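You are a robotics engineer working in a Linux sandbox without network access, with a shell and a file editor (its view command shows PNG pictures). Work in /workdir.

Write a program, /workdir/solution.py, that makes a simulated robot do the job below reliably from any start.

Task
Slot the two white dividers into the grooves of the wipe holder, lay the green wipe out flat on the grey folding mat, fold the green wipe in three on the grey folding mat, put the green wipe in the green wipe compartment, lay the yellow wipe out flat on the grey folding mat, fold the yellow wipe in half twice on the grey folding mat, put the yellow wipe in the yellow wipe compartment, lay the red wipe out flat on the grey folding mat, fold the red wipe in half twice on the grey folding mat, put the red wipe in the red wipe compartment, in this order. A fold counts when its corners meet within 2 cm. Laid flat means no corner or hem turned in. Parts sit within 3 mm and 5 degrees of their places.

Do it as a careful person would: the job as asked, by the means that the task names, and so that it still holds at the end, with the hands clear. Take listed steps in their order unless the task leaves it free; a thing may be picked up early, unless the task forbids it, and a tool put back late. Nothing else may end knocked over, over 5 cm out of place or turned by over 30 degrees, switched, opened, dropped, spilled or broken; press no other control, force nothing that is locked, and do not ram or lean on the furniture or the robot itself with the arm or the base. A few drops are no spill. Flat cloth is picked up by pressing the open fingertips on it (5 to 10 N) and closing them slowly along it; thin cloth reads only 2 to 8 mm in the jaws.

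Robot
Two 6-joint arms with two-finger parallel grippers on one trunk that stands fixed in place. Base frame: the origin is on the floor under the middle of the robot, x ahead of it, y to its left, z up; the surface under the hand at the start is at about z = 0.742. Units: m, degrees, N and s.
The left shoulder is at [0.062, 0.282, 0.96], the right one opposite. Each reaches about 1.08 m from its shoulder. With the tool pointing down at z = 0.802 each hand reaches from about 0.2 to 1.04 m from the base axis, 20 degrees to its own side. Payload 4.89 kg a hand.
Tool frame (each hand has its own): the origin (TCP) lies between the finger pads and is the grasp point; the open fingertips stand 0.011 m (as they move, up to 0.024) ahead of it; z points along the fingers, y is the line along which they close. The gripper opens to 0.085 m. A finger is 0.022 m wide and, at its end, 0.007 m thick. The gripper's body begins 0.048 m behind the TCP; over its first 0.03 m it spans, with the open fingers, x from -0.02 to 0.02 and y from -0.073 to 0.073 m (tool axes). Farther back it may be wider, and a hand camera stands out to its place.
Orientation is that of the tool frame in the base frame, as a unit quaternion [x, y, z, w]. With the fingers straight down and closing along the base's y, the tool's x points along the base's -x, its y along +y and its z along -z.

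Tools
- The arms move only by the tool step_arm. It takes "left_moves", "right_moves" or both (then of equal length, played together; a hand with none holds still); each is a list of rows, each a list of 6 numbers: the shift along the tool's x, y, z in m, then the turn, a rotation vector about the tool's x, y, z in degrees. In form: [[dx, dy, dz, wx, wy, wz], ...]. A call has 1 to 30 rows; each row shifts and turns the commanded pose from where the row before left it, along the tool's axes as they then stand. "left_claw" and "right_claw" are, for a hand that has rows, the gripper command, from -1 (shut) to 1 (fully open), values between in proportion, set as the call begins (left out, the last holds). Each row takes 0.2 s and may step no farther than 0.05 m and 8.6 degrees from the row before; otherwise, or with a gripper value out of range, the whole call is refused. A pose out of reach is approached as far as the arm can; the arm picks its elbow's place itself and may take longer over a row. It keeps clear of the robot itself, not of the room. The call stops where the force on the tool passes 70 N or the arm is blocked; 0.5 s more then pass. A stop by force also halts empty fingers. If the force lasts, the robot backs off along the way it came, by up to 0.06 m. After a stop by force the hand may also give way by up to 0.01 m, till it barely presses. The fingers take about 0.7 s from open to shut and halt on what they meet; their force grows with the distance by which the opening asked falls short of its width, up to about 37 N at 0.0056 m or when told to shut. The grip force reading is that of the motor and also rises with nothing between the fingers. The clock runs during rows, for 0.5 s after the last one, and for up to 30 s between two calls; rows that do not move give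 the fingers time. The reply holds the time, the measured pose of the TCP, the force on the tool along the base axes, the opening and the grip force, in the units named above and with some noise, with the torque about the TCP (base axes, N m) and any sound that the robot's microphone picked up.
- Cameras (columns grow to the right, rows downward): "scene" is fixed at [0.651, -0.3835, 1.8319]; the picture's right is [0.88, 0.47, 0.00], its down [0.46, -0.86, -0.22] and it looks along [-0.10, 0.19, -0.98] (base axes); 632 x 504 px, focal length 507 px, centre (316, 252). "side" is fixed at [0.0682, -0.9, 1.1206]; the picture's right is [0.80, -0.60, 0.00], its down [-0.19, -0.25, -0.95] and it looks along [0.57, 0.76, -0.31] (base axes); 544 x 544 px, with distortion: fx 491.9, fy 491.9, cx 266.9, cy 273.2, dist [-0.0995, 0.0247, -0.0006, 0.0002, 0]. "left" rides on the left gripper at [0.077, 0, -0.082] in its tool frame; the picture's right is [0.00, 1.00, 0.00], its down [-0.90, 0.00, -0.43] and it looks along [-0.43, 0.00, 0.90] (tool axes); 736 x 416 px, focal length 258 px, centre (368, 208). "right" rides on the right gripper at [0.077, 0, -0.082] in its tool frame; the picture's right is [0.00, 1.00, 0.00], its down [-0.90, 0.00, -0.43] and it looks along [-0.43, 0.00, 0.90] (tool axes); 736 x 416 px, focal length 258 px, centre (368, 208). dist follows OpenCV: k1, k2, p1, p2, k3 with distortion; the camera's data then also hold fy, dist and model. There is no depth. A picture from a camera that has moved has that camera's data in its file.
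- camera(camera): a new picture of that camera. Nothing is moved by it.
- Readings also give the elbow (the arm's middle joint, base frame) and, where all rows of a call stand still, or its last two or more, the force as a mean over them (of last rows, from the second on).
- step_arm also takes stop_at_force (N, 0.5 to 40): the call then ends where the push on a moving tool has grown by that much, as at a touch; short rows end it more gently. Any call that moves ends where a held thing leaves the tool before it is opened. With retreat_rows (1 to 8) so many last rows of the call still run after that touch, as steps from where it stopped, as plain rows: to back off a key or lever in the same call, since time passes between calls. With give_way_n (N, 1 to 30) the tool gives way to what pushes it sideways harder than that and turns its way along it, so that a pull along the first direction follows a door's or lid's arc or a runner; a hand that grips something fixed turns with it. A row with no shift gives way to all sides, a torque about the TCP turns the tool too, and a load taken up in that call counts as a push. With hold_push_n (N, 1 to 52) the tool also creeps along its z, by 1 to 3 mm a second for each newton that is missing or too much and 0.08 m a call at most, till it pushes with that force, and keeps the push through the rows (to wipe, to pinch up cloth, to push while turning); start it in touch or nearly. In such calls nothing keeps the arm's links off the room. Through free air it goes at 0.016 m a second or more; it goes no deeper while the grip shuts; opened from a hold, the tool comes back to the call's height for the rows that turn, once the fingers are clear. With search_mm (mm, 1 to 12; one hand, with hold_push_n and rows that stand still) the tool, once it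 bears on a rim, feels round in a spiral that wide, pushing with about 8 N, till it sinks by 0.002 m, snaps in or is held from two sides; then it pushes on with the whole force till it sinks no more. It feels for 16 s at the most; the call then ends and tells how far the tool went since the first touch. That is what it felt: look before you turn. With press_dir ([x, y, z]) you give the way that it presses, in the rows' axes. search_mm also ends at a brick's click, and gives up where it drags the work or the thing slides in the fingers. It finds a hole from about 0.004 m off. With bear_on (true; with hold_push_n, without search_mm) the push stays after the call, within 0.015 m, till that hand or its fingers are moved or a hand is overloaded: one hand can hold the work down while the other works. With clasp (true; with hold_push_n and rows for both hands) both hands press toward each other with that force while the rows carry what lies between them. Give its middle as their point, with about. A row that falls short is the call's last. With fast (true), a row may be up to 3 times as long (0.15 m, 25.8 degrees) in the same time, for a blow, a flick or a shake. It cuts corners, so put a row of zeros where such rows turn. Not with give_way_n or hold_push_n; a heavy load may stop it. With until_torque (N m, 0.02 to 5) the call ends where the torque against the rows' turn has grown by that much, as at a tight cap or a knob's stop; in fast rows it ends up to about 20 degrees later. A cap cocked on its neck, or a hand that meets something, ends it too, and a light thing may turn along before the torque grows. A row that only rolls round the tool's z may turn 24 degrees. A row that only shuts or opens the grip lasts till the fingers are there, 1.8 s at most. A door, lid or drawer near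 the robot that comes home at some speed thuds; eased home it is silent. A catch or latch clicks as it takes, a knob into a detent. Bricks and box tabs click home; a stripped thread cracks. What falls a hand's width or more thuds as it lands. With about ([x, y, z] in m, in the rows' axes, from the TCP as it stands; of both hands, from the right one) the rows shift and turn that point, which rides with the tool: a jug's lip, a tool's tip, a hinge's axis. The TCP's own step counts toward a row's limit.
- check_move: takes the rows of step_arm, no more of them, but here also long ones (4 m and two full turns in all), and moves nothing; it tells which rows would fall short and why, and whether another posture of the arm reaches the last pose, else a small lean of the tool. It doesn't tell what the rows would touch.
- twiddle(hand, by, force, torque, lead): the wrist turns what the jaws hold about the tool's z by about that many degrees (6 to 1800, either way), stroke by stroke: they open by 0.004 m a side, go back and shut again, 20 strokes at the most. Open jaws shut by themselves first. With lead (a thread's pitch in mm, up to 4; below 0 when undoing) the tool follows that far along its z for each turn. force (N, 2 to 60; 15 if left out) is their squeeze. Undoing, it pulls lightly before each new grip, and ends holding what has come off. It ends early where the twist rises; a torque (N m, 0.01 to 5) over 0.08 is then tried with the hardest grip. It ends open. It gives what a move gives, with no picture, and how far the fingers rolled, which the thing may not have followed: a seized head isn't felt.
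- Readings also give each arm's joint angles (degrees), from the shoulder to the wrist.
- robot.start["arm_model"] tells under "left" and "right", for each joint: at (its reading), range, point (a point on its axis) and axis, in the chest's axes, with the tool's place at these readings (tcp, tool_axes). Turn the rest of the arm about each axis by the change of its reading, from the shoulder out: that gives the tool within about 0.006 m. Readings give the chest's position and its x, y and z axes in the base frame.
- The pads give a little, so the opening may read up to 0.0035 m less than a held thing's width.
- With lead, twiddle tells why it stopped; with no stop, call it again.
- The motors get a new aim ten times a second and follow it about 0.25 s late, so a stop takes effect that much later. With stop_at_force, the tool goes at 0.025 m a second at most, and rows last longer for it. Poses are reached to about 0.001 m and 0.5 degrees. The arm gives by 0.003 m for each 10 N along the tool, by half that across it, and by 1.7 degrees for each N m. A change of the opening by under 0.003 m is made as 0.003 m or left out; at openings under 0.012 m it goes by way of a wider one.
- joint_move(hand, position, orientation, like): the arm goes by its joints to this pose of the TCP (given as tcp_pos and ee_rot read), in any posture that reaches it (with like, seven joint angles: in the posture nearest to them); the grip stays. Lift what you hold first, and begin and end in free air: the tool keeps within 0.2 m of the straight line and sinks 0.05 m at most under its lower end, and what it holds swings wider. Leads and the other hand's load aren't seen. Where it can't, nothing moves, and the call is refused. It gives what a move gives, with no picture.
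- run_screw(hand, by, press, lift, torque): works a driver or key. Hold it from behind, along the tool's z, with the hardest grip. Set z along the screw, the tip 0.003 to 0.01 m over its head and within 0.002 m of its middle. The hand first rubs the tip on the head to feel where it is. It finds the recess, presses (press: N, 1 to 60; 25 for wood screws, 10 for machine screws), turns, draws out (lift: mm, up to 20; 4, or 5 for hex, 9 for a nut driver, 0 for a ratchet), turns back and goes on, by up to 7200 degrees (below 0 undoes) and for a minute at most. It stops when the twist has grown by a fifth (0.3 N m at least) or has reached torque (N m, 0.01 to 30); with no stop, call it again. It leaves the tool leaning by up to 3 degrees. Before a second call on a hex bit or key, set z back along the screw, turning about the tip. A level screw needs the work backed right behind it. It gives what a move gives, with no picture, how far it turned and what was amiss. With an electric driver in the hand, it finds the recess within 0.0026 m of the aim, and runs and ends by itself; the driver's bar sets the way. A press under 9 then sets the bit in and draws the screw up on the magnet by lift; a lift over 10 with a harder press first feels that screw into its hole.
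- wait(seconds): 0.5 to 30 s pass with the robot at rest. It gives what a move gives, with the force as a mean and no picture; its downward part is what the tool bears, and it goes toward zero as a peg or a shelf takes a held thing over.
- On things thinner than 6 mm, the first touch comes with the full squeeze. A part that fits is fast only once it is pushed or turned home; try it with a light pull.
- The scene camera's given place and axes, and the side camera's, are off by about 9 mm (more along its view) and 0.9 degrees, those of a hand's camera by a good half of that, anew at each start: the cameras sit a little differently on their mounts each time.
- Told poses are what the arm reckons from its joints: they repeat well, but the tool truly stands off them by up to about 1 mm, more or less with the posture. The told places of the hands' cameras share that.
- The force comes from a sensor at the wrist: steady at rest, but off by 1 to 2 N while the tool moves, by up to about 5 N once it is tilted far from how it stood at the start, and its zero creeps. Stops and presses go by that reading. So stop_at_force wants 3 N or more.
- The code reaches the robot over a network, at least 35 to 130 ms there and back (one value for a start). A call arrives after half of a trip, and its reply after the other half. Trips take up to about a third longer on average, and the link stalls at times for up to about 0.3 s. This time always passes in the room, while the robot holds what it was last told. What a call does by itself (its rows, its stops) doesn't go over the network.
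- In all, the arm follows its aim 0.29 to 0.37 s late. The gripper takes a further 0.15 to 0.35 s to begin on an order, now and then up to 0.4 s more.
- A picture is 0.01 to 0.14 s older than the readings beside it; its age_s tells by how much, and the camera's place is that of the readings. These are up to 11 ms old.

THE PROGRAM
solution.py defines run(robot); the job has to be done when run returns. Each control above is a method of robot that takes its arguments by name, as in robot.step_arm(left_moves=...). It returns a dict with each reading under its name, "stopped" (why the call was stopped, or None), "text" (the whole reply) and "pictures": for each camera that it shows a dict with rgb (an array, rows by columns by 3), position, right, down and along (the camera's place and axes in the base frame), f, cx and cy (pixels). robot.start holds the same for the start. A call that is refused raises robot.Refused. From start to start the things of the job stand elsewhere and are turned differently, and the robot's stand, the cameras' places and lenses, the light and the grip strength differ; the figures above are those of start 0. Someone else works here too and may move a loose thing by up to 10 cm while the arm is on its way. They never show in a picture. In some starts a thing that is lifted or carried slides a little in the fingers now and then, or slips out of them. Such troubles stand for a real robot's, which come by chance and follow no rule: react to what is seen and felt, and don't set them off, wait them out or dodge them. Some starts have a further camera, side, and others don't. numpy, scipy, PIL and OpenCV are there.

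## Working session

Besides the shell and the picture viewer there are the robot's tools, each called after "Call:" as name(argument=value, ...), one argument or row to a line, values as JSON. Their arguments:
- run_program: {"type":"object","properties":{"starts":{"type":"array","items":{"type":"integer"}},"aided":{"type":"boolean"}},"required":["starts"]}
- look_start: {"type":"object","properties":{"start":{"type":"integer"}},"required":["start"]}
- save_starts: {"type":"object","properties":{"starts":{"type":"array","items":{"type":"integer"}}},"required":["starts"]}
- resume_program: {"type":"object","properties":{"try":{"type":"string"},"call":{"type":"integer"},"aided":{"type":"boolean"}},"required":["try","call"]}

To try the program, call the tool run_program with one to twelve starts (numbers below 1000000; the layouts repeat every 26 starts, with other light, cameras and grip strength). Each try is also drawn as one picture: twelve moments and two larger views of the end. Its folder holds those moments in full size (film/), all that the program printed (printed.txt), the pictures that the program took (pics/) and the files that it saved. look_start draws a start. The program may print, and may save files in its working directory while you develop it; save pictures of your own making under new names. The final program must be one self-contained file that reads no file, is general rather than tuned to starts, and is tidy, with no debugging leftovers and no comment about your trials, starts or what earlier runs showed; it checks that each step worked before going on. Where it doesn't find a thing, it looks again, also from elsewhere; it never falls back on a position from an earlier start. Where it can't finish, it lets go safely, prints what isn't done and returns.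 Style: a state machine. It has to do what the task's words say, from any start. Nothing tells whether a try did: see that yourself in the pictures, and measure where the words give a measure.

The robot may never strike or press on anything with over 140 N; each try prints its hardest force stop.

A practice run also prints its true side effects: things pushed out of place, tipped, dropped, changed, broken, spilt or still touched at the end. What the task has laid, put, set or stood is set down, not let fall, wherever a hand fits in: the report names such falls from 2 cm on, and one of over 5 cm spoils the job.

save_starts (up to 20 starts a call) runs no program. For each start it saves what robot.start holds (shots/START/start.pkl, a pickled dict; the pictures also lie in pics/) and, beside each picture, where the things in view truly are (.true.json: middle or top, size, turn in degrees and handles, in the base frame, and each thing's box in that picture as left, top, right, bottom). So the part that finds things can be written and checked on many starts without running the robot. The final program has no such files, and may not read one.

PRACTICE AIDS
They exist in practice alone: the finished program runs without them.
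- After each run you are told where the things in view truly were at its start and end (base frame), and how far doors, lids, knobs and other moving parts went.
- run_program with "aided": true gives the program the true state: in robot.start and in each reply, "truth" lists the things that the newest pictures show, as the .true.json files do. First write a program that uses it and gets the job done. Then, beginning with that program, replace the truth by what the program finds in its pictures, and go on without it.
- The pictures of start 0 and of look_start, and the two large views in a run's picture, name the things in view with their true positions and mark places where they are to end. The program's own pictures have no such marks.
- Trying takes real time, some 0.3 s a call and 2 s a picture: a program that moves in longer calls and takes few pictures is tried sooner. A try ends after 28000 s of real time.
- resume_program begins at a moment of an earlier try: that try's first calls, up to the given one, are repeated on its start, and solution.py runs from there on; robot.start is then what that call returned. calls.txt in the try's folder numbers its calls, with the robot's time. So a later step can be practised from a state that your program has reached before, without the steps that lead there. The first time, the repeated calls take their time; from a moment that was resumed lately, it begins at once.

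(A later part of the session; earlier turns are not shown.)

```bash
cd /workdir && cat src/a_head.py src/dbg.py src/b_motion.py src/h_cloth.py
```

```text
"""Slots two dividers into a wipe holder, then flattens, folds and stows three wipes."""
from collections import Counter
from dataclasses import dataclass, replace
from enum import Enum, auto

import cv2
import numpy as np
from scipy import ndimage
from scipy.optimize import least_squares
from scipy.spatial.transform import Rotation

HANDS = ("left", "right")
SIDE = {"left": 1.0, "right": -1.0}
OTHER = {"left": "right", "right": "left"}
UP = np.array([0.0, 0.0, 1.0])


class StepFailed(Exception):
    """A step did not give the result that it should."""


def unit(v):
    v = np.asarray(v, float)
    return v / max(np.linalg.norm(v), 1e-9)


def dist(a, b):
    return float(np.linalg.norm(np.asarray(a) - np.asarray(b)))


def perp(v):
    return np.array([-v[1], v[0]])


def cross(a, b):
    return a[0] * b[1] - a[1] * b[0]


def heading(v):
    return float(np.degrees(np.arctan2(v[1], v[0])))


def toward(degrees):
    return np.array([np.cos(np.radians(degrees)), np.sin(np.radians(degrees))])


def wrap(degrees, period=360.0):
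    return (degrees + period / 2) % period - period / 2


def at(xy, z):
    return np.array([xy[0], xy[1], z], float)


import time, pickle, os, sys, json  #DBG
np.set_printoptions(precision=4, suppress=True, linewidth=200)
T0 = time.time()
def log(*a):
    with open('log.txt', 'a') as f: print(f'[{time.time()-T0:5.0f}]', *a, file=f)
NCALL = [0]
def dbg_move(arms, part, t_real, t_sim, options):
    L = arms.reading
    for t in L.get('truth') or []:
        if t['name'].endswith('wipe'): TRUTH[t['name']] = t
    s = ' '.join(f"{h[0]} {L[h+'_tcp_pos']} e{1000*dist(L[h+'_tcp_pos'],part[h][-1].pos):.0f} F{L[h+'_force']} o{L[h+'_opening']}" for h in part)
    extra = [l for l in L['text'].split('\n') if not (l.startswith(('t:', 'left_', 'right_', 'chest', 'truth')) or 'joints allow' in l)]
    log(f"  t={L['t']:.1f} ({L['t']-t_sim:.1f}s, real {time.time()-t_real:.1f})", s, options or '', (L['stopped'] or '')[:110], [e[:200] for e in extra if not L['stopped'] or e[:30] not in L['stopped']] or '')
def truth_of(reply, name):
    return [t for t in (reply.get('truth') or []) if t['name'] == name]
def save_img(name, rgb):
    cv2.imwrite(name + '.jpg', np.ascontiguousarray(rgb[..., ::-1]), [cv2.IMWRITE_JPEG_QUALITY, 92])
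def save_pkl(name, obj):
    pickle.dump(obj, open(name + '.pkl', 'wb'))
TRUTH = {}
NLOOK = [0]
def dbg_look(cell, view, reply):
    NLOOK[0] += 1
    TRUTH.pop('white divider', None)
    for t in reply.get('truth') or []:
        if t['name'] == 'white divider': TRUTH.setdefault(t['name'], []).append(t)
        else: TRUTH[t['name']] = t
    pic = dict(view.picture); pic['rgb'] = np.asarray(reply['pictures'][view.name]['rgb'])
    save_pkl(f'look{NLOOK[0]:03d}_{view.name}', {'pic': pic, 'name': view.name, 'error': cell.errors[view.name], 'gains': cell.gains[view.name], 'truth': dict(TRUTH), 'mat': cell.mat and (cell.mat.origin, cell.mat.turn), 'holder': cell.holder and (cell.holder.origin, cell.holder.turn), 't': cell.arms.reading['t']})
    log('look', NLOOK[0], view.name)
def dbg_wipe(cell, colour, tag):
    t = TRUTH.get(colour + ' wipe')
    if t:
        c = np.array(t['own_corners'])
        log('TRUTH', tag, colour, 'open', t['lies_open'], 'top', t['top_z'], 'sides', [round(dist(c[i], c[(i+1) % 4]), 3) for i in range(4)], (c - at(cell.mat.origin, 0.741)).round(3).tolist())
def guarded(f):
    def g(robot):
        try: f(robot)
        except Exception:
            import traceback; log(traceback.format_exc()); print('EXC', traceback.format_exc()[-200:])
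    return g
NSNAP = [0]
def snap(robot, hand, crop=True):
    p = np.asarray(robot.camera(camera=hand)['pictures'][hand]['rgb']); NSNAP[0] += 1
    save_img(f'snap{NSNAP[0]:02d}', p[110:340, 208:528] if crop is True else p[crop] if crop else p)
P = dict(hold=0.018, looks=60, redo=True, push3=15.0, gfar=0.005, glean=45, iron_below=35, first=0.004, inside=0.016, roll=24.0, rub=5.0, in_left=0.014, farlean=-0.01, both=0.0, least=0.0034, drag=0.011, scoop=0.010, least4=0.002, lean1=45, snaps=False, ropen=0.045, rpush=7.0, rlast=0.013, rstages=3, film='', gbite=0.037, tents=True)
def start_number():
    try: return int(os.getcwd().split('start')[-1])
    except ValueError: return 0
def dbg_fold(cell, colour, tag):
    t = TRUTH.get(colour + ' wipe')
    if not t: return
    c = 1000 * (np.array(t['own_corners']) - at(cell.mat.origin, 0.741))
    d = c[:, None] - c[None]; d2 = np.linalg.norm(d[..., :2], axis=-1); d3 = np.linalg.norm(d, axis=-1)
    near = (d2 < 45)
    log('TRUE', tag, colour[0], t['lies_open'], ' '.join('%.0f,%.0f,%.0f' % tuple(p) for p in c), 'max2d %.0f 3d %.0f' % (d2[near].max(), d3[near].max()) if near.sum() > 4 else '')
def dbg_hang(cloth, hand, tag):
    tip = cloth.arms.measured(hand).tip
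    for t in cloth.arms.reading.get('truth') or []:
        if t['name'].endswith('wipe') and t['name'][:-5] == P.get('colour'):
            log('HANG', tag, ' '.join('%.0f,%.0f,%.0f' % tuple(p) for p in 1000 * (np.array(t['own_corners']) - tip)))
def dbg_now(cell, colour, tag):
    for t in cell.arms.reading.get('truth') or []:
        if t['name'].endswith('wipe'): TRUTH[t['name']] = t
    dbg_fold(cell, colour, tag)
def dbg_stage(cloth, grips):
    R = cloth.arms.reading
    log('STAGE', ' '.join('%s o%.0f F%.0f T%.2f' % (h[0], 1000 * R[h + '_opening'], R[h + '_force'][2], np.array(R[h + '_torque'])[:2] @ toward(g.yaw)) for h, g in grips.items()))
    for h, g in grips.items():
        if P.get('tents') and isinstance(g, Ridge) and 0.020 < R[h + '_opening'] < 0.039:
            v = cloth.cell.look(h); log('TENT', h, NLOOK[0], round(1000 * R[h + '_opening']), json.dumps([*np.round(g.middle, 4), round(g.yaw, 1), g.lean]))
        if h[0] in P['film']: snap(cloth.cell.robot, h, (slice(190, 300), slice(288, 448)))

# ---------------------------------------------------------------- arms

FULL_OPENING = 0.085
TIP = 0.024                 # fingertips ahead of the TCP with the jaws nearly shut
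FINGER = 0.007              # thickness of a fingertip
TOOL_LENGTH = 0.242         # wrist centre to TCP
WRIST_LINK = 0.100
WRIST_OFFSET = 0.134        # wrist centre beside the plane of the arm
ARM_SPAN = 0.812            # upper arm and forearm, almost stretched


@dataclass(frozen=True)
class Pose:
    """A TCP pose. The hand camera faces along `yaw`; `lean` is the horizontal
    direction in which the fingers point, its length their angle from the vertical."""
    pos: np.ndarray
    yaw: float = 0.0
    lean: tuple = (0.0, 0.0)

    @property
    def axes(self):
        tilt = Rotation.from_rotvec([self.lean[1], -self.lean[0], 0.0], degrees=True)
        turn = Rotation.from_euler("z", self.yaw, degrees=True)
        return (tilt * turn).as_matrix() @ np.diag([-1.0, 1.0, -1.0])

    @property
    def tip(self):
        return self.pos + TIP * self.axes[:, 2]

    @staticmethod
    def with_tip(tip, yaw=0.0, lean=(0.0, 0.0)):
        pose = Pose(np.asarray(tip, float), yaw, tuple(lean))
        return pose.shifted(-TIP * pose.axes[:, 2])

    @staticmethod
    def from_axes(pos, axes, near_yaw):
        z = axes[:, 2]
        lean = unit(z[:2]) * np.degrees(np.arccos(np.clip(-z[2], -1, 1)))
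        turn = Pose(pos, 0.0, lean).axes.T @ axes
        yaw = -np.degrees(np.arctan2(turn[1, 0], turn[0, 0]))
        return Pose(np.array(pos, float), near_yaw + wrap(yaw - near_yaw), tuple(lean))

    def shifted(self, by):
        return replace(self, pos=self.pos + np.asarray(by, float))

    def raised(self, by):
        return self.shifted(by * UP)

    def at_height(self, z):
        return replace(self, pos=at(self.pos, z))

    def blend(self, other, t):
        lean = (1 - t) * np.asarray(self.lean) + t * np.asarray(other.lean)
        return Pose((1 - t) * self.pos + t * other.pos, (1 - t) * self.yaw + t * other.yaw, tuple(lean))

    def angle_to(self, other):
        return float(np.hypot(self.yaw - other.yaw, dist(self.lean, other.lean)))


def eased(poses, rows):
    if rows == 1:
        return poses
    table = np.array([[*p.pos, p.yaw, *p.lean] for p in poses])
    table = np.pad(table, ((rows - 1, rows - 1), (0, 0)), mode="edge")
    means = np.lib.stride_tricks.sliding_window_view(table, rows, axis=0).mean(axis=-1)
    return [Pose(m[:3], m[3], tuple(m[4:])) for m in means]


def claw_for(opening):
    return float(np.clip(2 * opening / FULL_OPENING - 1, -1, 1))


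class Arms:
    """Turns paths of poses into step_arm calls and keeps track of the commanded poses."""

    def __init__(self, robot):
        self.robot = robot
        self.reading = robot.start
        chest = np.array(robot.start["chest position"])
        self.shoulder = {h: chest + robot.start["arm_model"][h]["point"][0] for h in HANDS}
        self.aim = {h: self.measured(h) for h in HANDS}

    def measured(self, hand):
        axes = Rotation.from_quat(self.reading[hand + "_ee_rot"]).as_matrix()
        joints = self.reading[hand + "_joint angles"]
        return Pose.from_axes(self.reading[hand + "_tcp_pos"], axes, SIDE[hand] * (joints[-1] - joints[0]))

    def opening(self, hand):
        return self.reading[hand + "_opening"]

    def force(self, hand):
        return np.array(self.reading.get(hand + "_mean force", self.reading[hand + "_force"]))

    def links(self, hand, pose):
        """The wrist centre, the end of the forearm and the heading of the arm's plane."""
        z = pose.axes[:, 2]
        centre = pose.pos - TOOL_LENGTH * z
        out = (centre - self.shoulder[hand])[:2]
        offset = np.degrees(np.arcsin(min(1.0, WRIST_OFFSET / np.linalg.norm(out))))
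        azimuth = heading(out) + SIDE[hand] * offset
        normal = at(perp(toward(azimuth)), 0.0)
        forearm_end = centre - WRIST_LINK * unit(np.cross(z, normal)) + SIDE[hand] * WRIST_OFFSET * normal
        return centre, forearm_end, azimuth

    def spare_reach(self, hand, pose):
        """How far the pose is inside the arm's reach (m); below zero it is out of reach."""
        _, forearm_end, azimuth = self.links(hand, pose)
        span = dist(forearm_end, self.shoulder[hand])
        return min(ARM_SPAN - span, span - 0.17, (165.0 - abs(pose.yaw - azimuth)) / 100)

    def within_reach(self, hand, pose, level=False, spare=0.012):
        """The pose, leaned outward about the fingertips as far as the reach asks for.
        With `level` it leans only about the closing line, so both fingertips stay equally high."""
        out = unit((pose.pos - self.shoulder[hand])[:2])
        if level:
            out = toward(pose.yaw) * np.sign(out @ toward(pose.yaw))
        tries = [Pose.with_tip(pose.tip, pose.yaw, np.asarray(pose.lean) + angle * out) for angle in range(0, 46, 3)]
        fitting = [p for p in tries if self.spare_reach(hand, p) >= spare]
        return fitting[0] if fitting else max(tries, key=lambda p: self.spare_reach(hand, p))

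    def move(self, paths, step=0.048, opening=None, rest=0, ease=1, **options):
        """Leads one or both hands through their poses; returns why it was stopped, or None.
        `ease` spreads each change of speed over so many rows, which keeps a hanging cloth from swinging."""
        paths = {h: [p] if isinstance(p, Pose) else list(p) for h, p in paths.items()}
        turn_step = 24.0 if options.get("fast") else 8.3
        poses = {h: [self.aim[h]] for h in paths}
        for goals in zip(*paths.values()):
            legs = [(h, poses[h][-1], goal) for h, goal in zip(paths, goals)]
            count = max(max(dist(a.pos, b.pos) / step, a.angle_to(b) / turn_step) for _, a, b in legs)
            count = max(1, int(np.ceil(count)))
            for h, a, b in legs:
                poses[h] += [a.blend(b, k / count) for k in range(1, count + 1)]
        for h in paths:
            poses[h] = eased(poses[h], ease) + [poses[h][-1]] * rest
        total = len(next(iter(poses.values()))) - 1
        for first in range(0, total, 30):
            part = {h: poses[h][first:first + 31] for h in paths}
            call = {h + "_moves": [self._row(a, b) for a, b in zip(p, p[1:])] for h, p in part.items()}
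            if opening is not None:
                call.update({h + "_claw": claw_for(opening) for h in paths})
            t_real, t_sim = time.time(), self.reading["t"]  #DBG
            self.reading = self.robot.step_arm(**call, **options)
            dbg_move(self, part, t_real, t_sim, options)  #DBG
            for h in paths:
                self._track(h, part[h][-1], pressing=bool(options.keys() & {"hold_push_n", "stop_at_force"}))
            if self.reading["stopped"]:
                return self.reading["stopped"]
        return None

    def would_meet(self, goals):
        """Whether the arms would be in each other's way with the hands at these poses."""
        if len(goals) < 2:
            return False
        over = {h: self.within_reach(h, goal.raised(0.1)) for h, goal in goals.items()}
        paths = {h: [self.aim[h].blend(over[h], t) for t in (0.0, 0.25, 0.5, 0.75, 1.0)] + [goals[h]] for h in goals}
        reply = self.robot.check_move(**{h + "_moves": [self._row(a, b) for a, b in zip(p, p[1:])] for h, p in paths.items()})
        log('CHECK', reply['text'][:200])  #DBG
        return "other arm" in reply["text"]

    def grip(self, hands, opening, rest=0, **options):
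        return self.move({h: self.aim[h] for h in hands}, opening=opening, rest=rest, **options)

    def wait(self, seconds):
        self.reading = self.robot.wait(seconds=seconds)

    def _track(self, hand, wanted, pressing):
        """Where the arm did not get to its aim, the robot goes on from where the tool stands."""
        actual = self.measured(hand)
        if pressing:
            along = actual.axes[:, 2]
            actual = actual.shifted(0.0003 * max(0.0, -self.force(hand) @ along) * along)
        arrived = dist(actual.pos, wanted.pos) < 0.0012 and actual.angle_to(wanted) < 0.7
        self.aim[hand] = wanted if arrived else actual

    @staticmethod
    def _row(a, b):
        shift = a.axes.T @ (b.pos - a.pos)
        turn = Rotation.from_matrix(a.axes.T @ b.axes).as_rotvec(degrees=True)
        return [round(float(v), 6) for v in (*shift, *turn)]


# ---------------------------------------------------------------- handling cloth

PLY = 0.001                 # thickness of one layer
BITE = 0.034                # how much cloth a pinch gathers at a hem
PINCH_OPENING = 0.039
HELD = 0.0005               # the jaws read more than this with cloth between them
JAMMED = 0.0055             # and more than this where the gathered cloth stands crosswise between them


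def tip_shortfall(opening):
    """How far the fingertips stand back from their shut position at this opening."""
    return 0.0567 - np.sqrt(0.057 ** 2 - (opening / 2 - 0.006) ** 2)


def spreading_lean(apart):
    """Hands that work close together lean away from each other."""
    return float(np.interp(apart, (0.10, 0.23), (30.0, 0.0)))


@dataclass(frozen=True)
class Grip:
    """A pinch across an edge of a wipe. The inner finger stays where it is set down on the cloth;
    the outer one runs along the ground and gathers all layers against it."""
    edge: np.ndarray
    inward: np.ndarray
    yaw: float
    layers: int = 1
    lean: float = 0.0       # about the closing line, the fingers pointing along the yaw
    ground: float = MAT_Z
    bite: float = BITE
    hover = 0.003

    @property
    def opening(self):
        return self.bite + 0.005

    @property
    def push(self):
        return (7.0, 7.0, 10.0, P['push3'])[self.layers]

    @property
    def stages(self):
        return (0.026, 0.013, 0.0) if self.layers < 3 else tuple(np.linspace(self.opening, 0.014, round(self.bite / 0.01) + 1)[1:])

    def pose(self, opening):
        """The hand tilts as it shuts, so that the outer finger stays down."""
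        gap = max(opening, 0.006)
        if self.layers < 2:
            slope = (self.layers + 1) * PLY / (self.opening + FINGER)
        else:
            slope = (self.layers + 1) / 2 * PLY / (gap + FINGER)
        height = self.ground + slope * (gap / 2 + FINGER) + 0.011 * abs(np.sin(np.radians(self.lean)))
        lean = np.degrees(np.arcsin(slope)) * self.inward + self.lean * toward(self.yaw)
        pose = Pose.with_tip(at(self.edge + (self.bite - gap / 2) * self.inward, height), self.yaw, lean)
        return pose.shifted(tip_shortfall(opening) * pose.axes[:, 2])


@dataclass(frozen=True)
class Ridge:
    """A pinch on the line of a fold, which runs along the yaw. Both fingers draw the cloth in and raise it."""
    middle: np.ndarray
    yaw: float
    lean: float = 0.0       # as for a Grip
    push: float = 7.0
    opening, hover, stages = 0.045, 0.004, (0.0343, 0.0237, 0.013)

    def pose(self, opening):
        height = MAT_Z + 0.011 * abs(np.sin(np.radians(self.lean)))
        pose = Pose.with_tip(at(self.middle, height), self.yaw, self.lean * toward(self.yaw))
        return pose.shifted(tip_shortfall(opening) * pose.axes[:, 2])


class Cloth:
    """What the hands do with a wipe."""

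    def __init__(self, cell):
        self.cell, self.arms = cell, cell.arms

    def fitted(self, hand, grip):
        """The grip, leaned as far as the arm's reach asks for; None if it is out of reach."""
        out = np.sign((grip.edge - self.arms.shoulder[hand][:2]) @ toward(grip.yaw))
        for extra in range(0, 31, 3):
            leaned = replace(grip, lean=grip.lean + out * extra)
            pose = leaned.pose(grip.opening)
            if min(self.arms.spare_reach(hand, p) for p in (pose, pose.raised(0.045))) > 0.01:
                return leaned
            if out * grip.lean < 0:
                break
        return None

    def holds(self, hands):
        return all(self.arms.opening(h) > HELD for h in hands)

    def approach(self, poses, opening, colour, shape):
        """Brings the hands down to their poses, after a last look whether the wipe still lies as `shape` has it."""
        goals = {h: self.cell.parked(h) for h in HANDS} | {h: pose.raised(0.042) for h, pose in poses.items()}
        self.cell.travel(goals, opening=opening)
        if has_moved(self.cell.look(next(iter(poses))), colour, shape):
            raise StepFailed("the wipe has been moved")
        if self.arms.move(poses, step=0.022):
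            raise StepFailed("a hand met something above the wipe")

    def pinch(self, grips, colour, shape):
        opening = max(grip.opening for grip in grips.values())
        self.approach({h: grip.pose(opening).raised(grip.hover) for h, grip in grips.items()}, opening, colour, shape)
        self.gather(grips)

    def gather(self, grips):
        """Presses the open fingertips on the cloth and closes them slowly along it."""
        arms, kind = self.arms, max(grips.values(), key=lambda grip: grip.push)
        poses = {h: grip.pose(kind.opening) for h, grip in grips.items()}
        arms.grip(grips, None, rest=2, hold_push_n=kind.push)
        for opening in kind.stages:
            if kind.stages[-1]: dbg_stage(self, grips)  #DBG
            lift = {h: arms.aim[h].pos[2] - poses[h].pos[2] for h in grips}
            poses = {h: grip.pose(opening) for h, grip in grips.items()}
            arms.move({h: poses[h].raised(lift[h]) for h in grips}, opening=opening, hold_push_n=kind.push)
        if kind.stages[-1]:
            dbg_stage(self, grips)  #DBG
            arms.move({h: arms.aim[h].raised(0.0003 * kind.push) for h in grips})
            arms.grip(grips, 0.0)
        else:
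            self.settle(grips)
        log('PINCH', [(h[0], getattr(g, 'layers', 'R'), round(g.lean), arms.opening(h)) for h, g in grips.items()])  #DBG
        if not self.holds(grips):
            raise StepFailed("the pinch did not catch the wipe")

    def settle(self, hands):
        """Shuts the jaws firmly; where the gathered cloth jams them, they ease and shut again."""
        arms = self.arms
        if max(arms.opening(h) for h in hands) > 0.003:
            arms.grip(hands, 0.0)
        jammed = [h for h in hands if arms.opening(h) > JAMMED]
        if jammed:
            arms.grip(jammed, max(arms.opening(h) for h in jammed) + 0.006)
            arms.grip(jammed, 0.0)

    def carry(self, paths, **options):
        """Leads the holding hands through their poses."""
        arms = self.arms
        stopped = arms.move({h: [arms.within_reach(h, p) for p in path] for h, path in paths.items()}, **options)
        if not self.holds(paths):
            raise StepFailed("the wipe slipped from the fingers")
        if stopped and "stop_at_force" not in options:
            raise StepFailed("a hand met something on its way")

    def smooth_off(self, ways, layers):
        """Lets go, and strokes the gathered edge flat with the hind finger."""
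        arms, opening = self.arms, 0.05
        arms.grip(ways, opening)
        paths = {}
        for h, way in ways.items():
            here = arms.aim[h]
            level = here.raised(MAT_Z + (layers + 3.5) * PLY - tip_shortfall(opening) - here.tip[2])
            reach = opening / 2 + BITE + 0.006
            paths[h] = [level, level.shifted(at(reach * way, 0.0)), level.shifted(at(reach * way, 0.05))]
        arms.move({h: [arms.within_reach(h, p, level=True) for p in path] for h, path in paths.items()}, step=0.014)

    def draw_out(self, hand):
        """Hangs the wipe from one hand and lays it out aslant across the mat."""
        mat, here = self.cell.mat, self.arms.aim[hand]
        start, end = mat.place((-0.15, -0.10)), mat.place((0.11, 0.15))
        way = unit(end - start)
        yaw = heading(way) - 90
        self.carry({hand: [Pose.with_tip(at(here.tip, MAT_Z + 0.32), here.yaw),
                           Pose.with_tip(at(start, MAT_Z + 0.39), yaw)]}, ease=4)
        self.carry({hand: [Pose.with_tip(at(start, MAT_Z + 0.33), yaw),
                           Pose.with_tip(at(end, MAT_Z + 0.010), yaw)]}, step=0.04, ease=4)
        self.smooth_off({hand: way}, 4)

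    def spread(self):
        """Hangs the wipe taut between both hands and draws it over the table's edge onto the mat."""
        mat, arms = self.cell.mat, self.arms

        def poses(width, lean, *places):
            middle = 0.012 + max(0.0, width / 2 - 0.13)
            yaws = {h: mat.turn - 90 * SIDE[h] for h in HANDS}
            return {h: [Pose.with_tip(at(mat.place((x, middle + SIDE[h] * width / 2)), MAT_Z + z), yaws[h],
                                      lean * toward(yaws[h])) for x, z in places] for h in HANDS}

        width = dist(arms.aim["left"].tip, arms.aim["right"].tip)
        lean = spreading_lean(width)
        paths = poses(width, lean, (-0.12, 0.30), (-0.215, 0.30))
        self.carry({h: [arms.aim[h].raised(0.10)] + paths[h] for h in HANDS}, ease=3)
        self.carry(poses(0.37, lean, (-0.215, 0.30)), step=0.01, stop_at_force=3)
        width = dist(arms.aim["left"].tip, arms.aim["right"].tip) - 0.006
        log('width', round(width, 3))  #DBG
        self.carry(poses(width, spreading_lean(width), (-0.215, 0.20), (-0.08, 0.12), (0.105, 0.006)), step=0.035, ease=4)
        self.smooth_off({h: toward(mat.turn) for h in HANDS}, 1)

    def stroke(self, hand, start, end):
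        """Strokes just above the cloth with the shut fingers, which lays down what stands up."""
        yaw = wrap(heading(end - start) + 90, 180)
        first, last = (Pose.with_tip(at(p, MAT_Z + 3.5 * PLY), yaw) for p in (start, end))
        path = [self.arms.within_reach(hand, p) for p in (first.raised(0.04), first, last, last.raised(0.04))]
        self.cell.travel({hand: path[0], OTHER[hand]: self.cell.parked(OTHER[hand])}, opening=0.0)
        self.arms.move({hand: path[1:]}, step=0.016)

    def let_go(self):
        """Frees the hands after a mishap. A wipe that hangs from a hand is laid on the mat first."""
        arms = self.arms
        holding = [h for h in HANDS if HELD < arms.opening(h) < 0.02 and arms.aim[h].tip[2] > MAT_Z + 0.03]
        for hand in HANDS:
            if hand not in holding[:1] and arms.opening(hand) < 0.03:
                arms.grip([hand], PINCH_OPENING)
        if holding:
            hand, other = holding[0], OTHER[holding[0]]
            arms.move({other: arms.within_reach(other, arms.aim[other].shifted((0.0, 0.06 * SIDE[other], 0.06)))})
            self.cell.travel({other: self.cell.parked(other)})
            self.draw_out(hand)
```

```bash
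cd /workdir && cat src/j_fold.py src/k_job.py
```

```text
# ---------------------------------------------------------------- folding and putting away

# A wipe's size along the mat's x and y, as shares of its side: flat, and after each fold.
IN_THREE = ((1.0, 1.0), (1 / 3, 1.0))
IN_HALF_TWICE = ((1.0, 1.0), (1 / 2, 1.0), (1 / 2, 1 / 2))
FOLDS = {"green": IN_THREE, "yellow": IN_HALF_TWICE, "red": IN_HALF_TWICE}
EASY_REACH = (0.60, -0.03)   # both arms have reach to spare here
BEYOND_EDGE = -0.23         # along the mat's x: a wipe that hangs here is clear of the table


def place_between(near, far, share):
    """Where that share of a flat wipe's side lies; the far hem, which the hands held last, stays a little gathered."""
    return near + (0.5 * (FRINGE + share * WIPE_SIDE) + 0.5 * share * (dist(near, far) + 2 * FRINGE)) * unit(far - near)


def scoop_pose(nose, inward, depth, opening, lean=35.0):
    """Slanted jaws around a fold that stands up; the lower finger skims the mat, `depth` inside the fold's nose."""
    angle = np.radians(lean)
    tip = at(nose + depth * inward, MAT_Z + 0.0005 + FINGER * np.sin(angle))
    tip += max(opening, 0.004) / 2 * at(np.cos(angle) * inward, np.sin(angle))
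    pose = Pose.with_tip(tip, wrap(heading(inward) - 90), lean * inward)
    return pose.shifted(tip_shortfall(opening) * pose.axes[:, 2])


class Folder:
    """Folds a wipe that lies flat on the mat and puts it in its compartment.
    A fold is made by pinching up its line with both hands and laying it down to one side."""

    def __init__(self, cell, cloth, colour):
        self.cell, self.arms, self.cloth, self.colour = cell, cell.arms, cloth, colour
        self.compartment = Frame(cell.holder.place(LABELS[colour]), cell.holder.turn)
        self.side = WIPE_SIDE
        x, y = np.clip(cell.mat.local(np.array(EASY_REACH)), (-0.02, -0.05), (0.08, 0.05))
        self.landings = ((x, 0.012), (x, y))        # where on the mat the two folds of a square are set down

    def has_size(self, sheet, folds, frame):
        """Whether the outline is that of the wipe after so many true folds."""
        excess = sheet.size_in(frame) - self.side * np.array(FOLDS[self.colour][folds])[:, None]
        log('SIZE', folds, (1000 * excess).round().tolist(), 'miss', (1000 * sheet.missing).round(), 'dent', (1000 * sheet.dents).round())  #DBG
        return -0.03 < excess.min() and excess.max() < 0.025 and sheet.missing.max() < 0.025 and sheet.dents.max() < 0.015

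    def measure(self, folds):
        """The folded wipe's outline, seen from straight above the last fold, which stands up; None if it is amiss."""
        if FOLDS[self.colour] is IN_THREE:
            hand, target, height, yaw = "right", (0.10, 0.0), 0.36, 0.0
        elif folds == 1:
            hand, target, height, yaw = "right", np.add(self.landings[0], (-0.02, 0.0)), 0.33, 0.0
        else:
            hand, target, height, yaw = "right", self.landings[1], 0.33, 90.0
        mat = self.cell.mat
        view = self.cell.look_at(hand, mat.place(target), height, mat.turn + yaw)
        shape, whole = wipe_shape(view, self.colour, self.cell.holder, mat.origin, z=MAT_Z + 2 * folds * PLY)
        dbg_fold(self.cell, self.colour, f'look{folds}')  #DBG
        if not whole:
            return None
        sheet = Sheet(shape)
        log('OUT', (1000 * mat.local(sheet.in_frame(mat))).round().astype(int).tolist())  #DBG
        if folds == 1 and P['snaps'] and self.colour != 'green':  #DBG
            nr, _, _, nl = sheet.in_frame(mat)  #DBG
            self.cell.travel({h: Pose.with_tip(at(c + 0.02 * toward(a), MAT_Z + 0.05), a, 25 * toward(a)) for h, c, a in (('right', nr, 30.0), ('left', nl, -30.0))}); self.cell.look('right'); self.cell.look('left'); log('LOW1')  #DBG
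        if folds == 2 and P['snaps']:  #DBG
            nr = sheet.in_frame(mat)[0]  #DBG
            self.cell.travel({'right': Pose.with_tip(at(nr + 0.02 * toward(45), MAT_Z + 0.05), 45.0, 25 * toward(45))}); self.cell.look('right'); log('LOW2')  #DBG
        return sheet if self.has_size(sheet, folds, mat) and sheet.is_square_to(mat) else None

    def fold(self, sheet, folds):
        """Makes the fold that comes after so many folds."""
        if folds == 0:
            self.side = sheet.sides.mean()
        if FOLDS[self.colour] is IN_THREE:
            self.fold_in_three(sheet)
        elif folds == 0:
            self.fold_in_half(sheet)
        else:
            self.fold_in_half_again(sheet)

    def fold_in_three(self, sheet):
        """The line a third in from the near hem goes onto the far hem; the near third trails and lies on top."""
        near_right, far_right, far_left, near_left = sheet.in_frame(self.cell.mat)
        way = unit(far_left + far_right - near_left - near_right)
        sides = {"left": (near_left, far_left), "right": (near_right, far_right)}
        grips = {h: Ridge(place_between(near, far, 0.3125) - SIDE[h] * 0.015 * perp(way), heading(way) - 90 * SIDE[h])
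                 for h, (near, far) in sides.items()}
        self.cloth.pinch(grips, self.colour, sheet.shape)

        def path(lean):
            return self.swing(way, (0.03, 0.045, 0.0), (0.075, 0.088, 0.0), (0.10, 0.086, 0.2 * lean),
                              (0.135, 0.045, 0.67 * lean), (0.5625 * self.side + P['gfar'], 0.009, lean))

        lean = next((lean for lean in range(P['glean'], 0, -5)
                     if all(self.arms.spare_reach(h, poses[-1]) > 0.04 for h, poses in path(lean).items())), 0)
        log('lean', lean)  #DBG
        self.cloth.carry(path(lean), step=0.018, ease=2)
        self.slip_off(way)
        dbg_now(self.cell, self.colour, 'turned')  #DBG
        if lean < P['iron_below']:
            self.pat_down({h: far - SIDE[h] * 0.015 * perp(way) for h, (_, far) in sides.items()}, way)

    def fold_in_half(self, sheet):
        """The fold comes to lie at the far side and the two hems at the near side."""
        near_right, far_right, far_left, near_left = sheet.in_frame(self.cell.mat)
        right, left = place_between(near_right, far_right, 0.5), place_between(near_left, far_left, 0.5)
        leftward = unit(left - right)
        grips = {"left": Ridge(left - 0.015 * leftward, heading(-leftward)), "right": Ridge(right + 0.015 * leftward, heading(leftward))}
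        self.cloth.pinch(grips, self.colour, sheet.shape)
        self.drape(self.landings[0], P['lean1'], 0.008)
        self.slip_off(toward(self.cell.mat.turn))

    def fold_in_half_again(self, sheet):
        """The hands turn the wipe by a quarter, and leave the new fold standing, so that a hand can get around it."""
        near_right, far_right, far_left, near_left = sheet.in_frame(self.cell.mat)
        near, far = (near_right + near_left) / 2, (far_right + far_left) / 2
        ahead = perp(unit(near_right + far_right - near_left - far_left))
        self.cloth.gather(self.bear_on_both_hems(near, far, ahead, sheet.shape))
        if self.arms.opening("right") < P['both']:
            raise StepFailed("the pinch did not catch both hems")
        dbg_now(self.cell, self.colour, 'pinched')  #DBG
        self.drape(self.landings[1], 0.0, 0.010)
        self.arms.grip(HANDS, 0.018, rest=1)
        self.arms.move({h: self.arms.aim[h].shifted(-0.06 * self.arms.aim[h].axes[:, 2]) for h in HANDS}, step=0.015)

    def bear_on_both_hems(self, near, far, ahead, shape):
        """While the left hand holds the first fold down, the right fingertips push the upper hem back
        with their far edges, and roll onto the lower hem that this lays bare."""
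        arms = self.arms

        def ridges(inside, rolled):
            return {"right": Ridge(near + inside * ahead, heading(ahead), -8.0 + (P['roll'] + 8.0) * rolled),
                    "left": Ridge(far - P['in_left'] * ahead, heading(ahead), -25.0 + (P['farlean'] + 25.0) * rolled)}

        def rub(*places):
            sunk = {h: arms.aim[h].pos[2] - first[h].pos[2] for h in HANDS}
            stages = [ridges(*place) for place in places]
            arms.move({h: [stage[h].pose(Ridge.opening).raised(sunk[h] - np.interp(stage[h].lean, (8.0, 20.0), (0.0, 0.001)))
                           for stage in stages] for h in HANDS}, step=0.005, hold_push_n=P['rub'])

        first = {h: ridge.pose(Ridge.opening) for h, ridge in ridges(P['first'], 0.0).items()}
        self.cloth.approach({h: pose.raised(0.006) for h, pose in first.items()}, Ridge.opening, self.colour, shape)
        arms.grip(HANDS, None, rest=3, hold_push_n=5)
        rub((P['inside'], 0.0))
        found = hem_between_fingers(self.cell.look("right"), self.colour, near, ahead)
        log('HEM', NLOOK[0], round(1000 * found, 1), arms.force('right'))  #DBG
        inside = P['inside'] + np.clip(found, -0.002, 0.008)
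        rub(*[(inside, rolled) for rolled in np.linspace(0.0, 1.0, 7)])
        log('ROLLED', arms.force('right'), arms.force('left'))  #DBG
        return ridges(inside, 1.0)

    def swing(self, way, *places):
        """Paths for both hands; a place is a distance along `way`, a height and a lean backward."""
        return {h: [Pose.with_tip(at(here.tip[:2] + along * way, MAT_Z + z), here.yaw, np.asarray(here.lean) - lean * way)
                    for along, z, lean in places] for h, here in self.arms.aim.items()}

    def drape(self, landing, lean, low):
        """Hangs both halves from the pinched line beyond the table's edge, and draws them over it onto the mat."""
        arms, mat = self.arms, self.cell.mat
        tips = {h: arms.aim[h].tip[:2] for h in HANDS}
        held = Frame(sum(tips.values()) / 2, heading(tips["left"] - tips["right"]) - 90)
        start, end = held.origin, mat.place((BEYOND_EDGE, landing[1]))
        turn, paths = wrap(mat.turn - held.turn), {}
        for h, here in arms.aim.items():
            def pose(middle, share, z):
                frame = Frame(middle, held.turn + share * turn)
                return Pose.with_tip(at(frame.place(held.local(tips[h])), MAT_Z + z), here.yaw + share * turn,
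                                     Frame(middle, share * turn).direction(here.lean))
            paths[h] = [pose(start + t * (end - start), t, 0.155) for t in np.linspace(0.0, 1.0, 7)] + [pose(end, 1.0, 0.155)]
        self.cloth.carry(paths, step=0.035, ease=3)
        dbg_hang(self.cloth, 'right', 'high')  #DBG
        if P['snaps']: snap(self.cell.robot, 'right', (slice(100, 416), slice(168, 568)))  #DBG
        way, length = toward(mat.turn), landing[0] - BEYOND_EDGE
        while lean and min(arms.spare_reach(h, p[0]) for h, p in self.swing(way, (length, low, lean)).items()) < 0.04:
            lean -= 5
        self.cloth.carry(self.swing(way, (0.0, 0.085, 0.0), (0.08, 0.065, 0.0), (length - 0.045, 0.035, 0.6 * lean), (length, low, lean)),
                         step=0.022, ease=2)

    def slip_off(self, way):
        """Opens the leaning jaws and draws them off over the fold."""
        arms = self.arms
        arms.move({h: arms.aim[h].raised(0.005) for h in HANDS}, opening=0.016, rest=1)
        arms.move({h: [arms.within_reach(h, arms.aim[h].shifted(at(ahead * way, up))) for ahead, up in ((0.025, 0.012), (0.035, 0.06))]
                   for h in HANDS}, step=0.015)

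    def pat_down(self, ends, way):
        """The shut fingers come from behind, tip over the ends of a fold that stands up and press them."""
        arms = self.arms

        def poses(*places):
            return {h: [arms.within_reach(h, Pose.with_tip(at(end - back * way, MAT_Z + 3 * PLY + up), arms.aim[h].yaw))
                        for back, up in places] for h, end in ends.items()}

        arms.move(poses((0.040, 0.05), (0.036, 0.020)), opening=0.0, step=0.025)
        arms.move(poses((0.022, 0.014), (0.014, 0.008), (0.009, 0.002)), step=0.009, rest=1)
        arms.move(poses((0.009, 0.05)), step=0.025)

    def stow(self, sheet):
        if FOLDS[self.colour] is IN_THREE:
            self.stow_strip(sheet)
        else:
            self.stow_square(sheet)

    def inside(self, yaw, *places):
        """Poses with the fingertips at places in the compartment's frame."""
        return [Pose.with_tip(at(self.compartment.place((x, y)), z), self.compartment.turn + yaw) for x, y, z in places]

    def stow_strip(self, sheet):
        """The right hand takes the strip by its right end and tows it over the wall into its compartment."""
        arms, opening = self.arms, 0.04
        near_right, far_right, far_left, near_left = sheet.in_frame(self.cell.mat)
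        right, left = (near_right + far_right) / 2, (near_left + far_left) / 2
        grip = Grip(right, unit(left - right), heading(left - right) - 90, 3, bite=P['gbite'])
        self.cloth.pinch({"right": self.cloth.fitted("right", grip) or grip}, self.colour, sheet.shape)
        dbg_now(self.cell, self.colour, 'pinched')  #DBG
        aside = -np.clip(self.compartment.local(left)[0], -0.04, 0.04)      # steering wide brings the tail into line
        path = self.inside(0.0, (0.8 * aside, 0.19, RIM_Z + 0.055), (0.5 * aside, 0.0, RIM_Z + 0.05),
                           (0.0, -0.06, RIM_Z + 0.01), (0.0, -0.142 + grip.bite, FLOOR_Z + 0.008))
        if P['snaps']: snap(self.cell.robot, 'right', (slice(100, 416), slice(168, 568)))  #DBG
        self.cloth.carry({"right": [arms.aim["right"].raised(0.06)]}, step=0.025, ease=2)
        dbg_now(self.cell, self.colour, 'pinched up')  #DBG
        if P['snaps']: snap(self.cell.robot, 'right', (slice(100, 416), slice(168, 568)))  #DBG
        self.cloth.carry({"right": path}, step=0.025, ease=2)
        arms.grip(["right"], opening)
        low = FLOOR_Z + 0.0065 - tip_shortfall(opening)
        arms.move({"right": self.inside(0.0, (0.0, -0.142 + grip.bite, low), (0.0, -0.133, low), (0.0, -0.133, low + 0.07))}, step=0.014)

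    def stow_square(self, sheet):
        """The right hand takes the square by its last fold, hangs it outside the compartment and draws it in over the wall."""
        arms, opening = self.arms, 0.028
        _, far_right, far_left, _ = sheet.in_frame(self.cell.mat)
        nose, inward = (far_right + far_left) / 2, perp(unit(far_left - far_right))
        self.cloth.approach({"right": scoop_pose(nose, inward, -0.008, opening)}, opening, self.colour, sheet.shape)
        arms.move({"right": scoop_pose(nose, inward, P['scoop'], opening)}, step=0.006)
        for opening in (0.018, 0.0):
            arms.move({"right": scoop_pose(nose, inward, P['scoop'], opening)}, opening=opening, rest=2)
        log('PINCH', arms.opening('right'))  #DBG
        self.cloth.settle(["right"])
        log('PINCH', arms.opening('right'))  #DBG
        dbg_now(self.cell, self.colour, 'pinched')  #DBG
        if arms.opening("right") < P['least4']:
            raise StepFailed("the fingers did not get around the fold")
        here = arms.aim["right"]
        lifted = [Pose.with_tip(at(here.tip[:2] + 0.02 * inward, MAT_Z + 0.06), here.yaw, 15 * inward),
                  Pose.with_tip(at(here.tip[:2] + 0.07 * inward, RIM_Z + 0.16), here.yaw)]
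        self.cloth.carry({"right": lifted + self.inside(90.0, (-0.13, 0.0, RIM_Z + 0.16))}, step=0.035, ease=3)
        dbg_hang(self.cloth, 'right', 'high %.4f' % self.arms.opening('right'))  #DBG
        self.cloth.carry({"right": self.inside(90.0, (-0.13, 0.0, RIM_Z + 0.09), (-0.06, 0.0, RIM_Z + 0.08),
                                               (0.01, 0.0, RIM_Z + 0.035), (0.056, 0.0, FLOOR_Z + 0.008))}, step=0.022, ease=2)
        arms.grip(["right"], 0.02, rest=1)
        arms.move({"right": arms.aim["right"].raised(0.08)}, step=0.02)

    def is_stowed(self):
        """Whether the wipe lies folded within the walls of its compartment."""
        place = self.compartment
        view = self.cell.look_at("right", place.origin, 0.33)
        dbg_fold(self.cell, self.colour, 'STOWED')  #DBG
        shape, whole = wipe_shape(view, self.colour, self.cell.holder, place.origin, 0.25, FLOOR_Z + 0.005)
        if not whole:
            return False
        beyond = (np.abs(place.local(shape.points)) - COMPARTMENT_HALF[self.colour]).max()
        log('BEYOND', round(1000 * beyond), (1000 * place.local(shape.middle)).round())  #DBG
        return self.has_size(Sheet(shape), -1, place) and beyond < 0.008


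# ---------------------------------------------------------------- the job

class State(Enum):
    SURVEY = auto()
    CHECK_SLOT = auto()
    TAKE_DIVIDER = auto()
    SLOT_DIVIDER = auto()
    INSPECT_WIPE = auto()
    DRAW_OUT = auto()
    SPREAD = auto()
    STROKE = auto()
    FOLD = auto()
    CHECK_FOLD = auto()
    STOW = auto()
    CHECK_STOWED = auto()
    DONE = auto()
    GIVE_UP = auto()


# How often a state may be entered for one divider or wipe, and where to go on when it fails.
LIMITS = {State.SURVEY: (3, State.SURVEY),
          State.CHECK_SLOT: (10, State.CHECK_SLOT),
          State.TAKE_DIVIDER: (6, State.CHECK_SLOT),
          State.SLOT_DIVIDER: (6, State.CHECK_SLOT),
          State.INSPECT_WIPE: (P['looks'], State.INSPECT_WIPE),
          State.DRAW_OUT: (15, State.INSPECT_WIPE),
          State.SPREAD: (25, State.INSPECT_WIPE),
          State.STROKE: (12, State.INSPECT_WIPE),
          State.FOLD: (14, State.CHECK_FOLD),
          State.CHECK_FOLD: (24, State.INSPECT_WIPE),
          State.STOW: (8, State.CHECK_FOLD),
          State.CHECK_STOWED: (8, State.CHECK_STOWED)}


class Job:
    """The state machine. Each state's method does one step and returns the next state."""

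    def __init__(self, robot):
        self.cell = Cell(robot)
        self.cloth, self.dividers = Cloth(self.cell), Dividers(self.cell)
        self.slots, self.colours = list(range(len(SLOTS))), list(FOLDS)
        self.visits = Counter()
        self.previous = None
        self.flattener = self.folder = self.sheet = self.grips = None
        self.folds = 0

    def run(self, state=State.SURVEY):
        while state in LIMITS:
            limit, on_failure = LIMITS[state]
            self.visits[state] += 1
            if self.visits[state] > limit:
                break
            log('STATE', state.name, self.colours[:1], round(self.cell.arms.reading['t']))  #DBG
            try:
                following = getattr(self, state.name.lower())()
            except (StepFailed, self.cell.robot.Refused) as failure:
                print(f"{state.name.lower().replace('_', ' ')}: {failure}")
                log('FAILED', failure)  #DBG
                self.free_hands()
                following = on_failure
            self.previous, state = state, following
        self.finish()

    def free_hands(self):
        try:
            if self.slots:
                self.dividers.let_go()
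            else:
                self.cloth.let_go()
        except (StepFailed, self.cell.robot.Refused) as failure:
            print(f"letting go: {failure}")

    def finish(self):
        self.free_hands()
        try:
            self.cell.travel({h: self.cell.parked(h) for h in HANDS})
        except (StepFailed, self.cell.robot.Refused) as failure:
            print(f"parking: {failure}")
        left_over = [f"divider {k + 1}" for k in self.slots] + [f"the {colour} wipe" for colour in self.colours]
        print("Not done: " + ", ".join(left_over) if left_over else "Done.")
        log('END', left_over, round(self.cell.arms.reading['t']))  #DBG

    def next_thing(self):
        self.visits.clear()
        if self.slots:
            return State.TAKE_DIVIDER
        if not self.colours:
            return State.DONE
        self.flattener = Flattener(self.cell, self.cloth, self.colours[0])
        self.folder = Folder(self.cell, self.cloth, self.colours[0])
        return State.INSPECT_WIPE

    def survey(self):
        self.cell.survey()
        return self.next_thing()

    def take_divider(self):
        self.dividers.pick(self.dividers.locate())
        return State.SLOT_DIVIDER

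    def slot_divider(self):
        self.dividers.insert(self.slots[0], self.visits[State.SLOT_DIVIDER] - 1)
        return State.CHECK_SLOT

    def check_slot(self):
        if not self.dividers.is_seated(self.slots[0]):
            return State.TAKE_DIVIDER
        self.slots.pop(0)
        return self.next_thing()

    def find_wipe(self):
        """The wipe's outline: over the mat first, then all over the table, and from close by."""
        cell, colour = self.cell, self.colours[0]
        for hand, place in (("left", (0.0, 0.0)), ("left", (0.1, 0.3)), ("right", (0.05, -0.35)), ("left", (0.3, 0.0))):
            view = cell.look_at(hand, cell.mat.place(place), 0.45)
            shape, whole = wipe_shape(view, colour, cell.holder, cell.mat.origin)
            if whole and dist(shape.middle, cell.mat.origin) < 0.15:
                return shape
            shape, _ = wipe_shape(view, colour, cell.holder, cell.mat.place((0.15, 0.0)), 0.6)
            if shape:
                hand = "left" if cell.mat.local(shape.middle)[1] > -0.1 else "right"
                view = cell.look_at(hand, shape.middle, 0.36, heading(shape.middle - cell.arms.shoulder[hand][:2]))
                shape, _ = wipe_shape(view, colour, cell.holder, shape.middle, 0.3)
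                if shape:
                    return shape
        raise StepFailed(f"the {colour} wipe was not found")

    def inspect_wipe(self):
        mat, shape = self.cell.mat, self.find_wipe()
        dbg_fold(self.cell, self.colours[0], 'look0')  #DBG
        sheet = self.sheet = Sheet(shape)
        self.folds = 0
        on_mat = np.all(np.abs(mat.local(shape.points)) < np.add(MAT_HALF, 0.004))
        log('SHEET', (1000 * sheet.sides).round(), 'miss', (1000 * sheet.missing).round(), 'dent', (1000 * sheet.dents).round(), round(1000 * sheet.skew), on_mat)  #DBG
        if sheet.is_flat() and on_mat and sheet.is_square_to(mat):
            return State.FOLD
        if sheet.is_open() and on_mat and 0.010 <= sheet.missing.max() < 0.035 and self.previous is not State.STROKE:
            return State.STROKE
        if dist(shape.middle, mat.origin) > 0.2 or self.flattener.is_stuck(shape):
            return State.DRAW_OUT
        self.grips = self.flattener.spreading_grips(shape)
        return State.SPREAD if self.grips else State.DRAW_OUT

    def draw_out(self):
        self.flattener.draw_out(self.sheet.shape)
        return State.INSPECT_WIPE

    def spread(self):
        self.flattener.spread(self.sheet.shape, self.grips)
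        return State.INSPECT_WIPE

    def stroke(self):
        self.flattener.stroke_corners(self.sheet)
        return State.INSPECT_WIPE

    def fold(self):
        self.folder.fold(self.sheet, self.folds)
        self.folds += 1
        return State.CHECK_FOLD

    def check_fold(self):
        self.sheet = self.folder.measure(self.folds) if self.folds else None
        if self.sheet is None:
            return State.INSPECT_WIPE
        return State.FOLD if self.folds < len(FOLDS[self.colours[0]]) - 1 else State.STOW

    def stow(self):
        self.folder.stow(self.sheet)
        return State.CHECK_STOWED

    def check_stowed(self):
        if not self.folder.is_stowed() and P['redo']:
            return State.INSPECT_WIPE
        self.colours.pop(0)
        return self.next_thing()


def run(robot):
    Job(robot).run()
```

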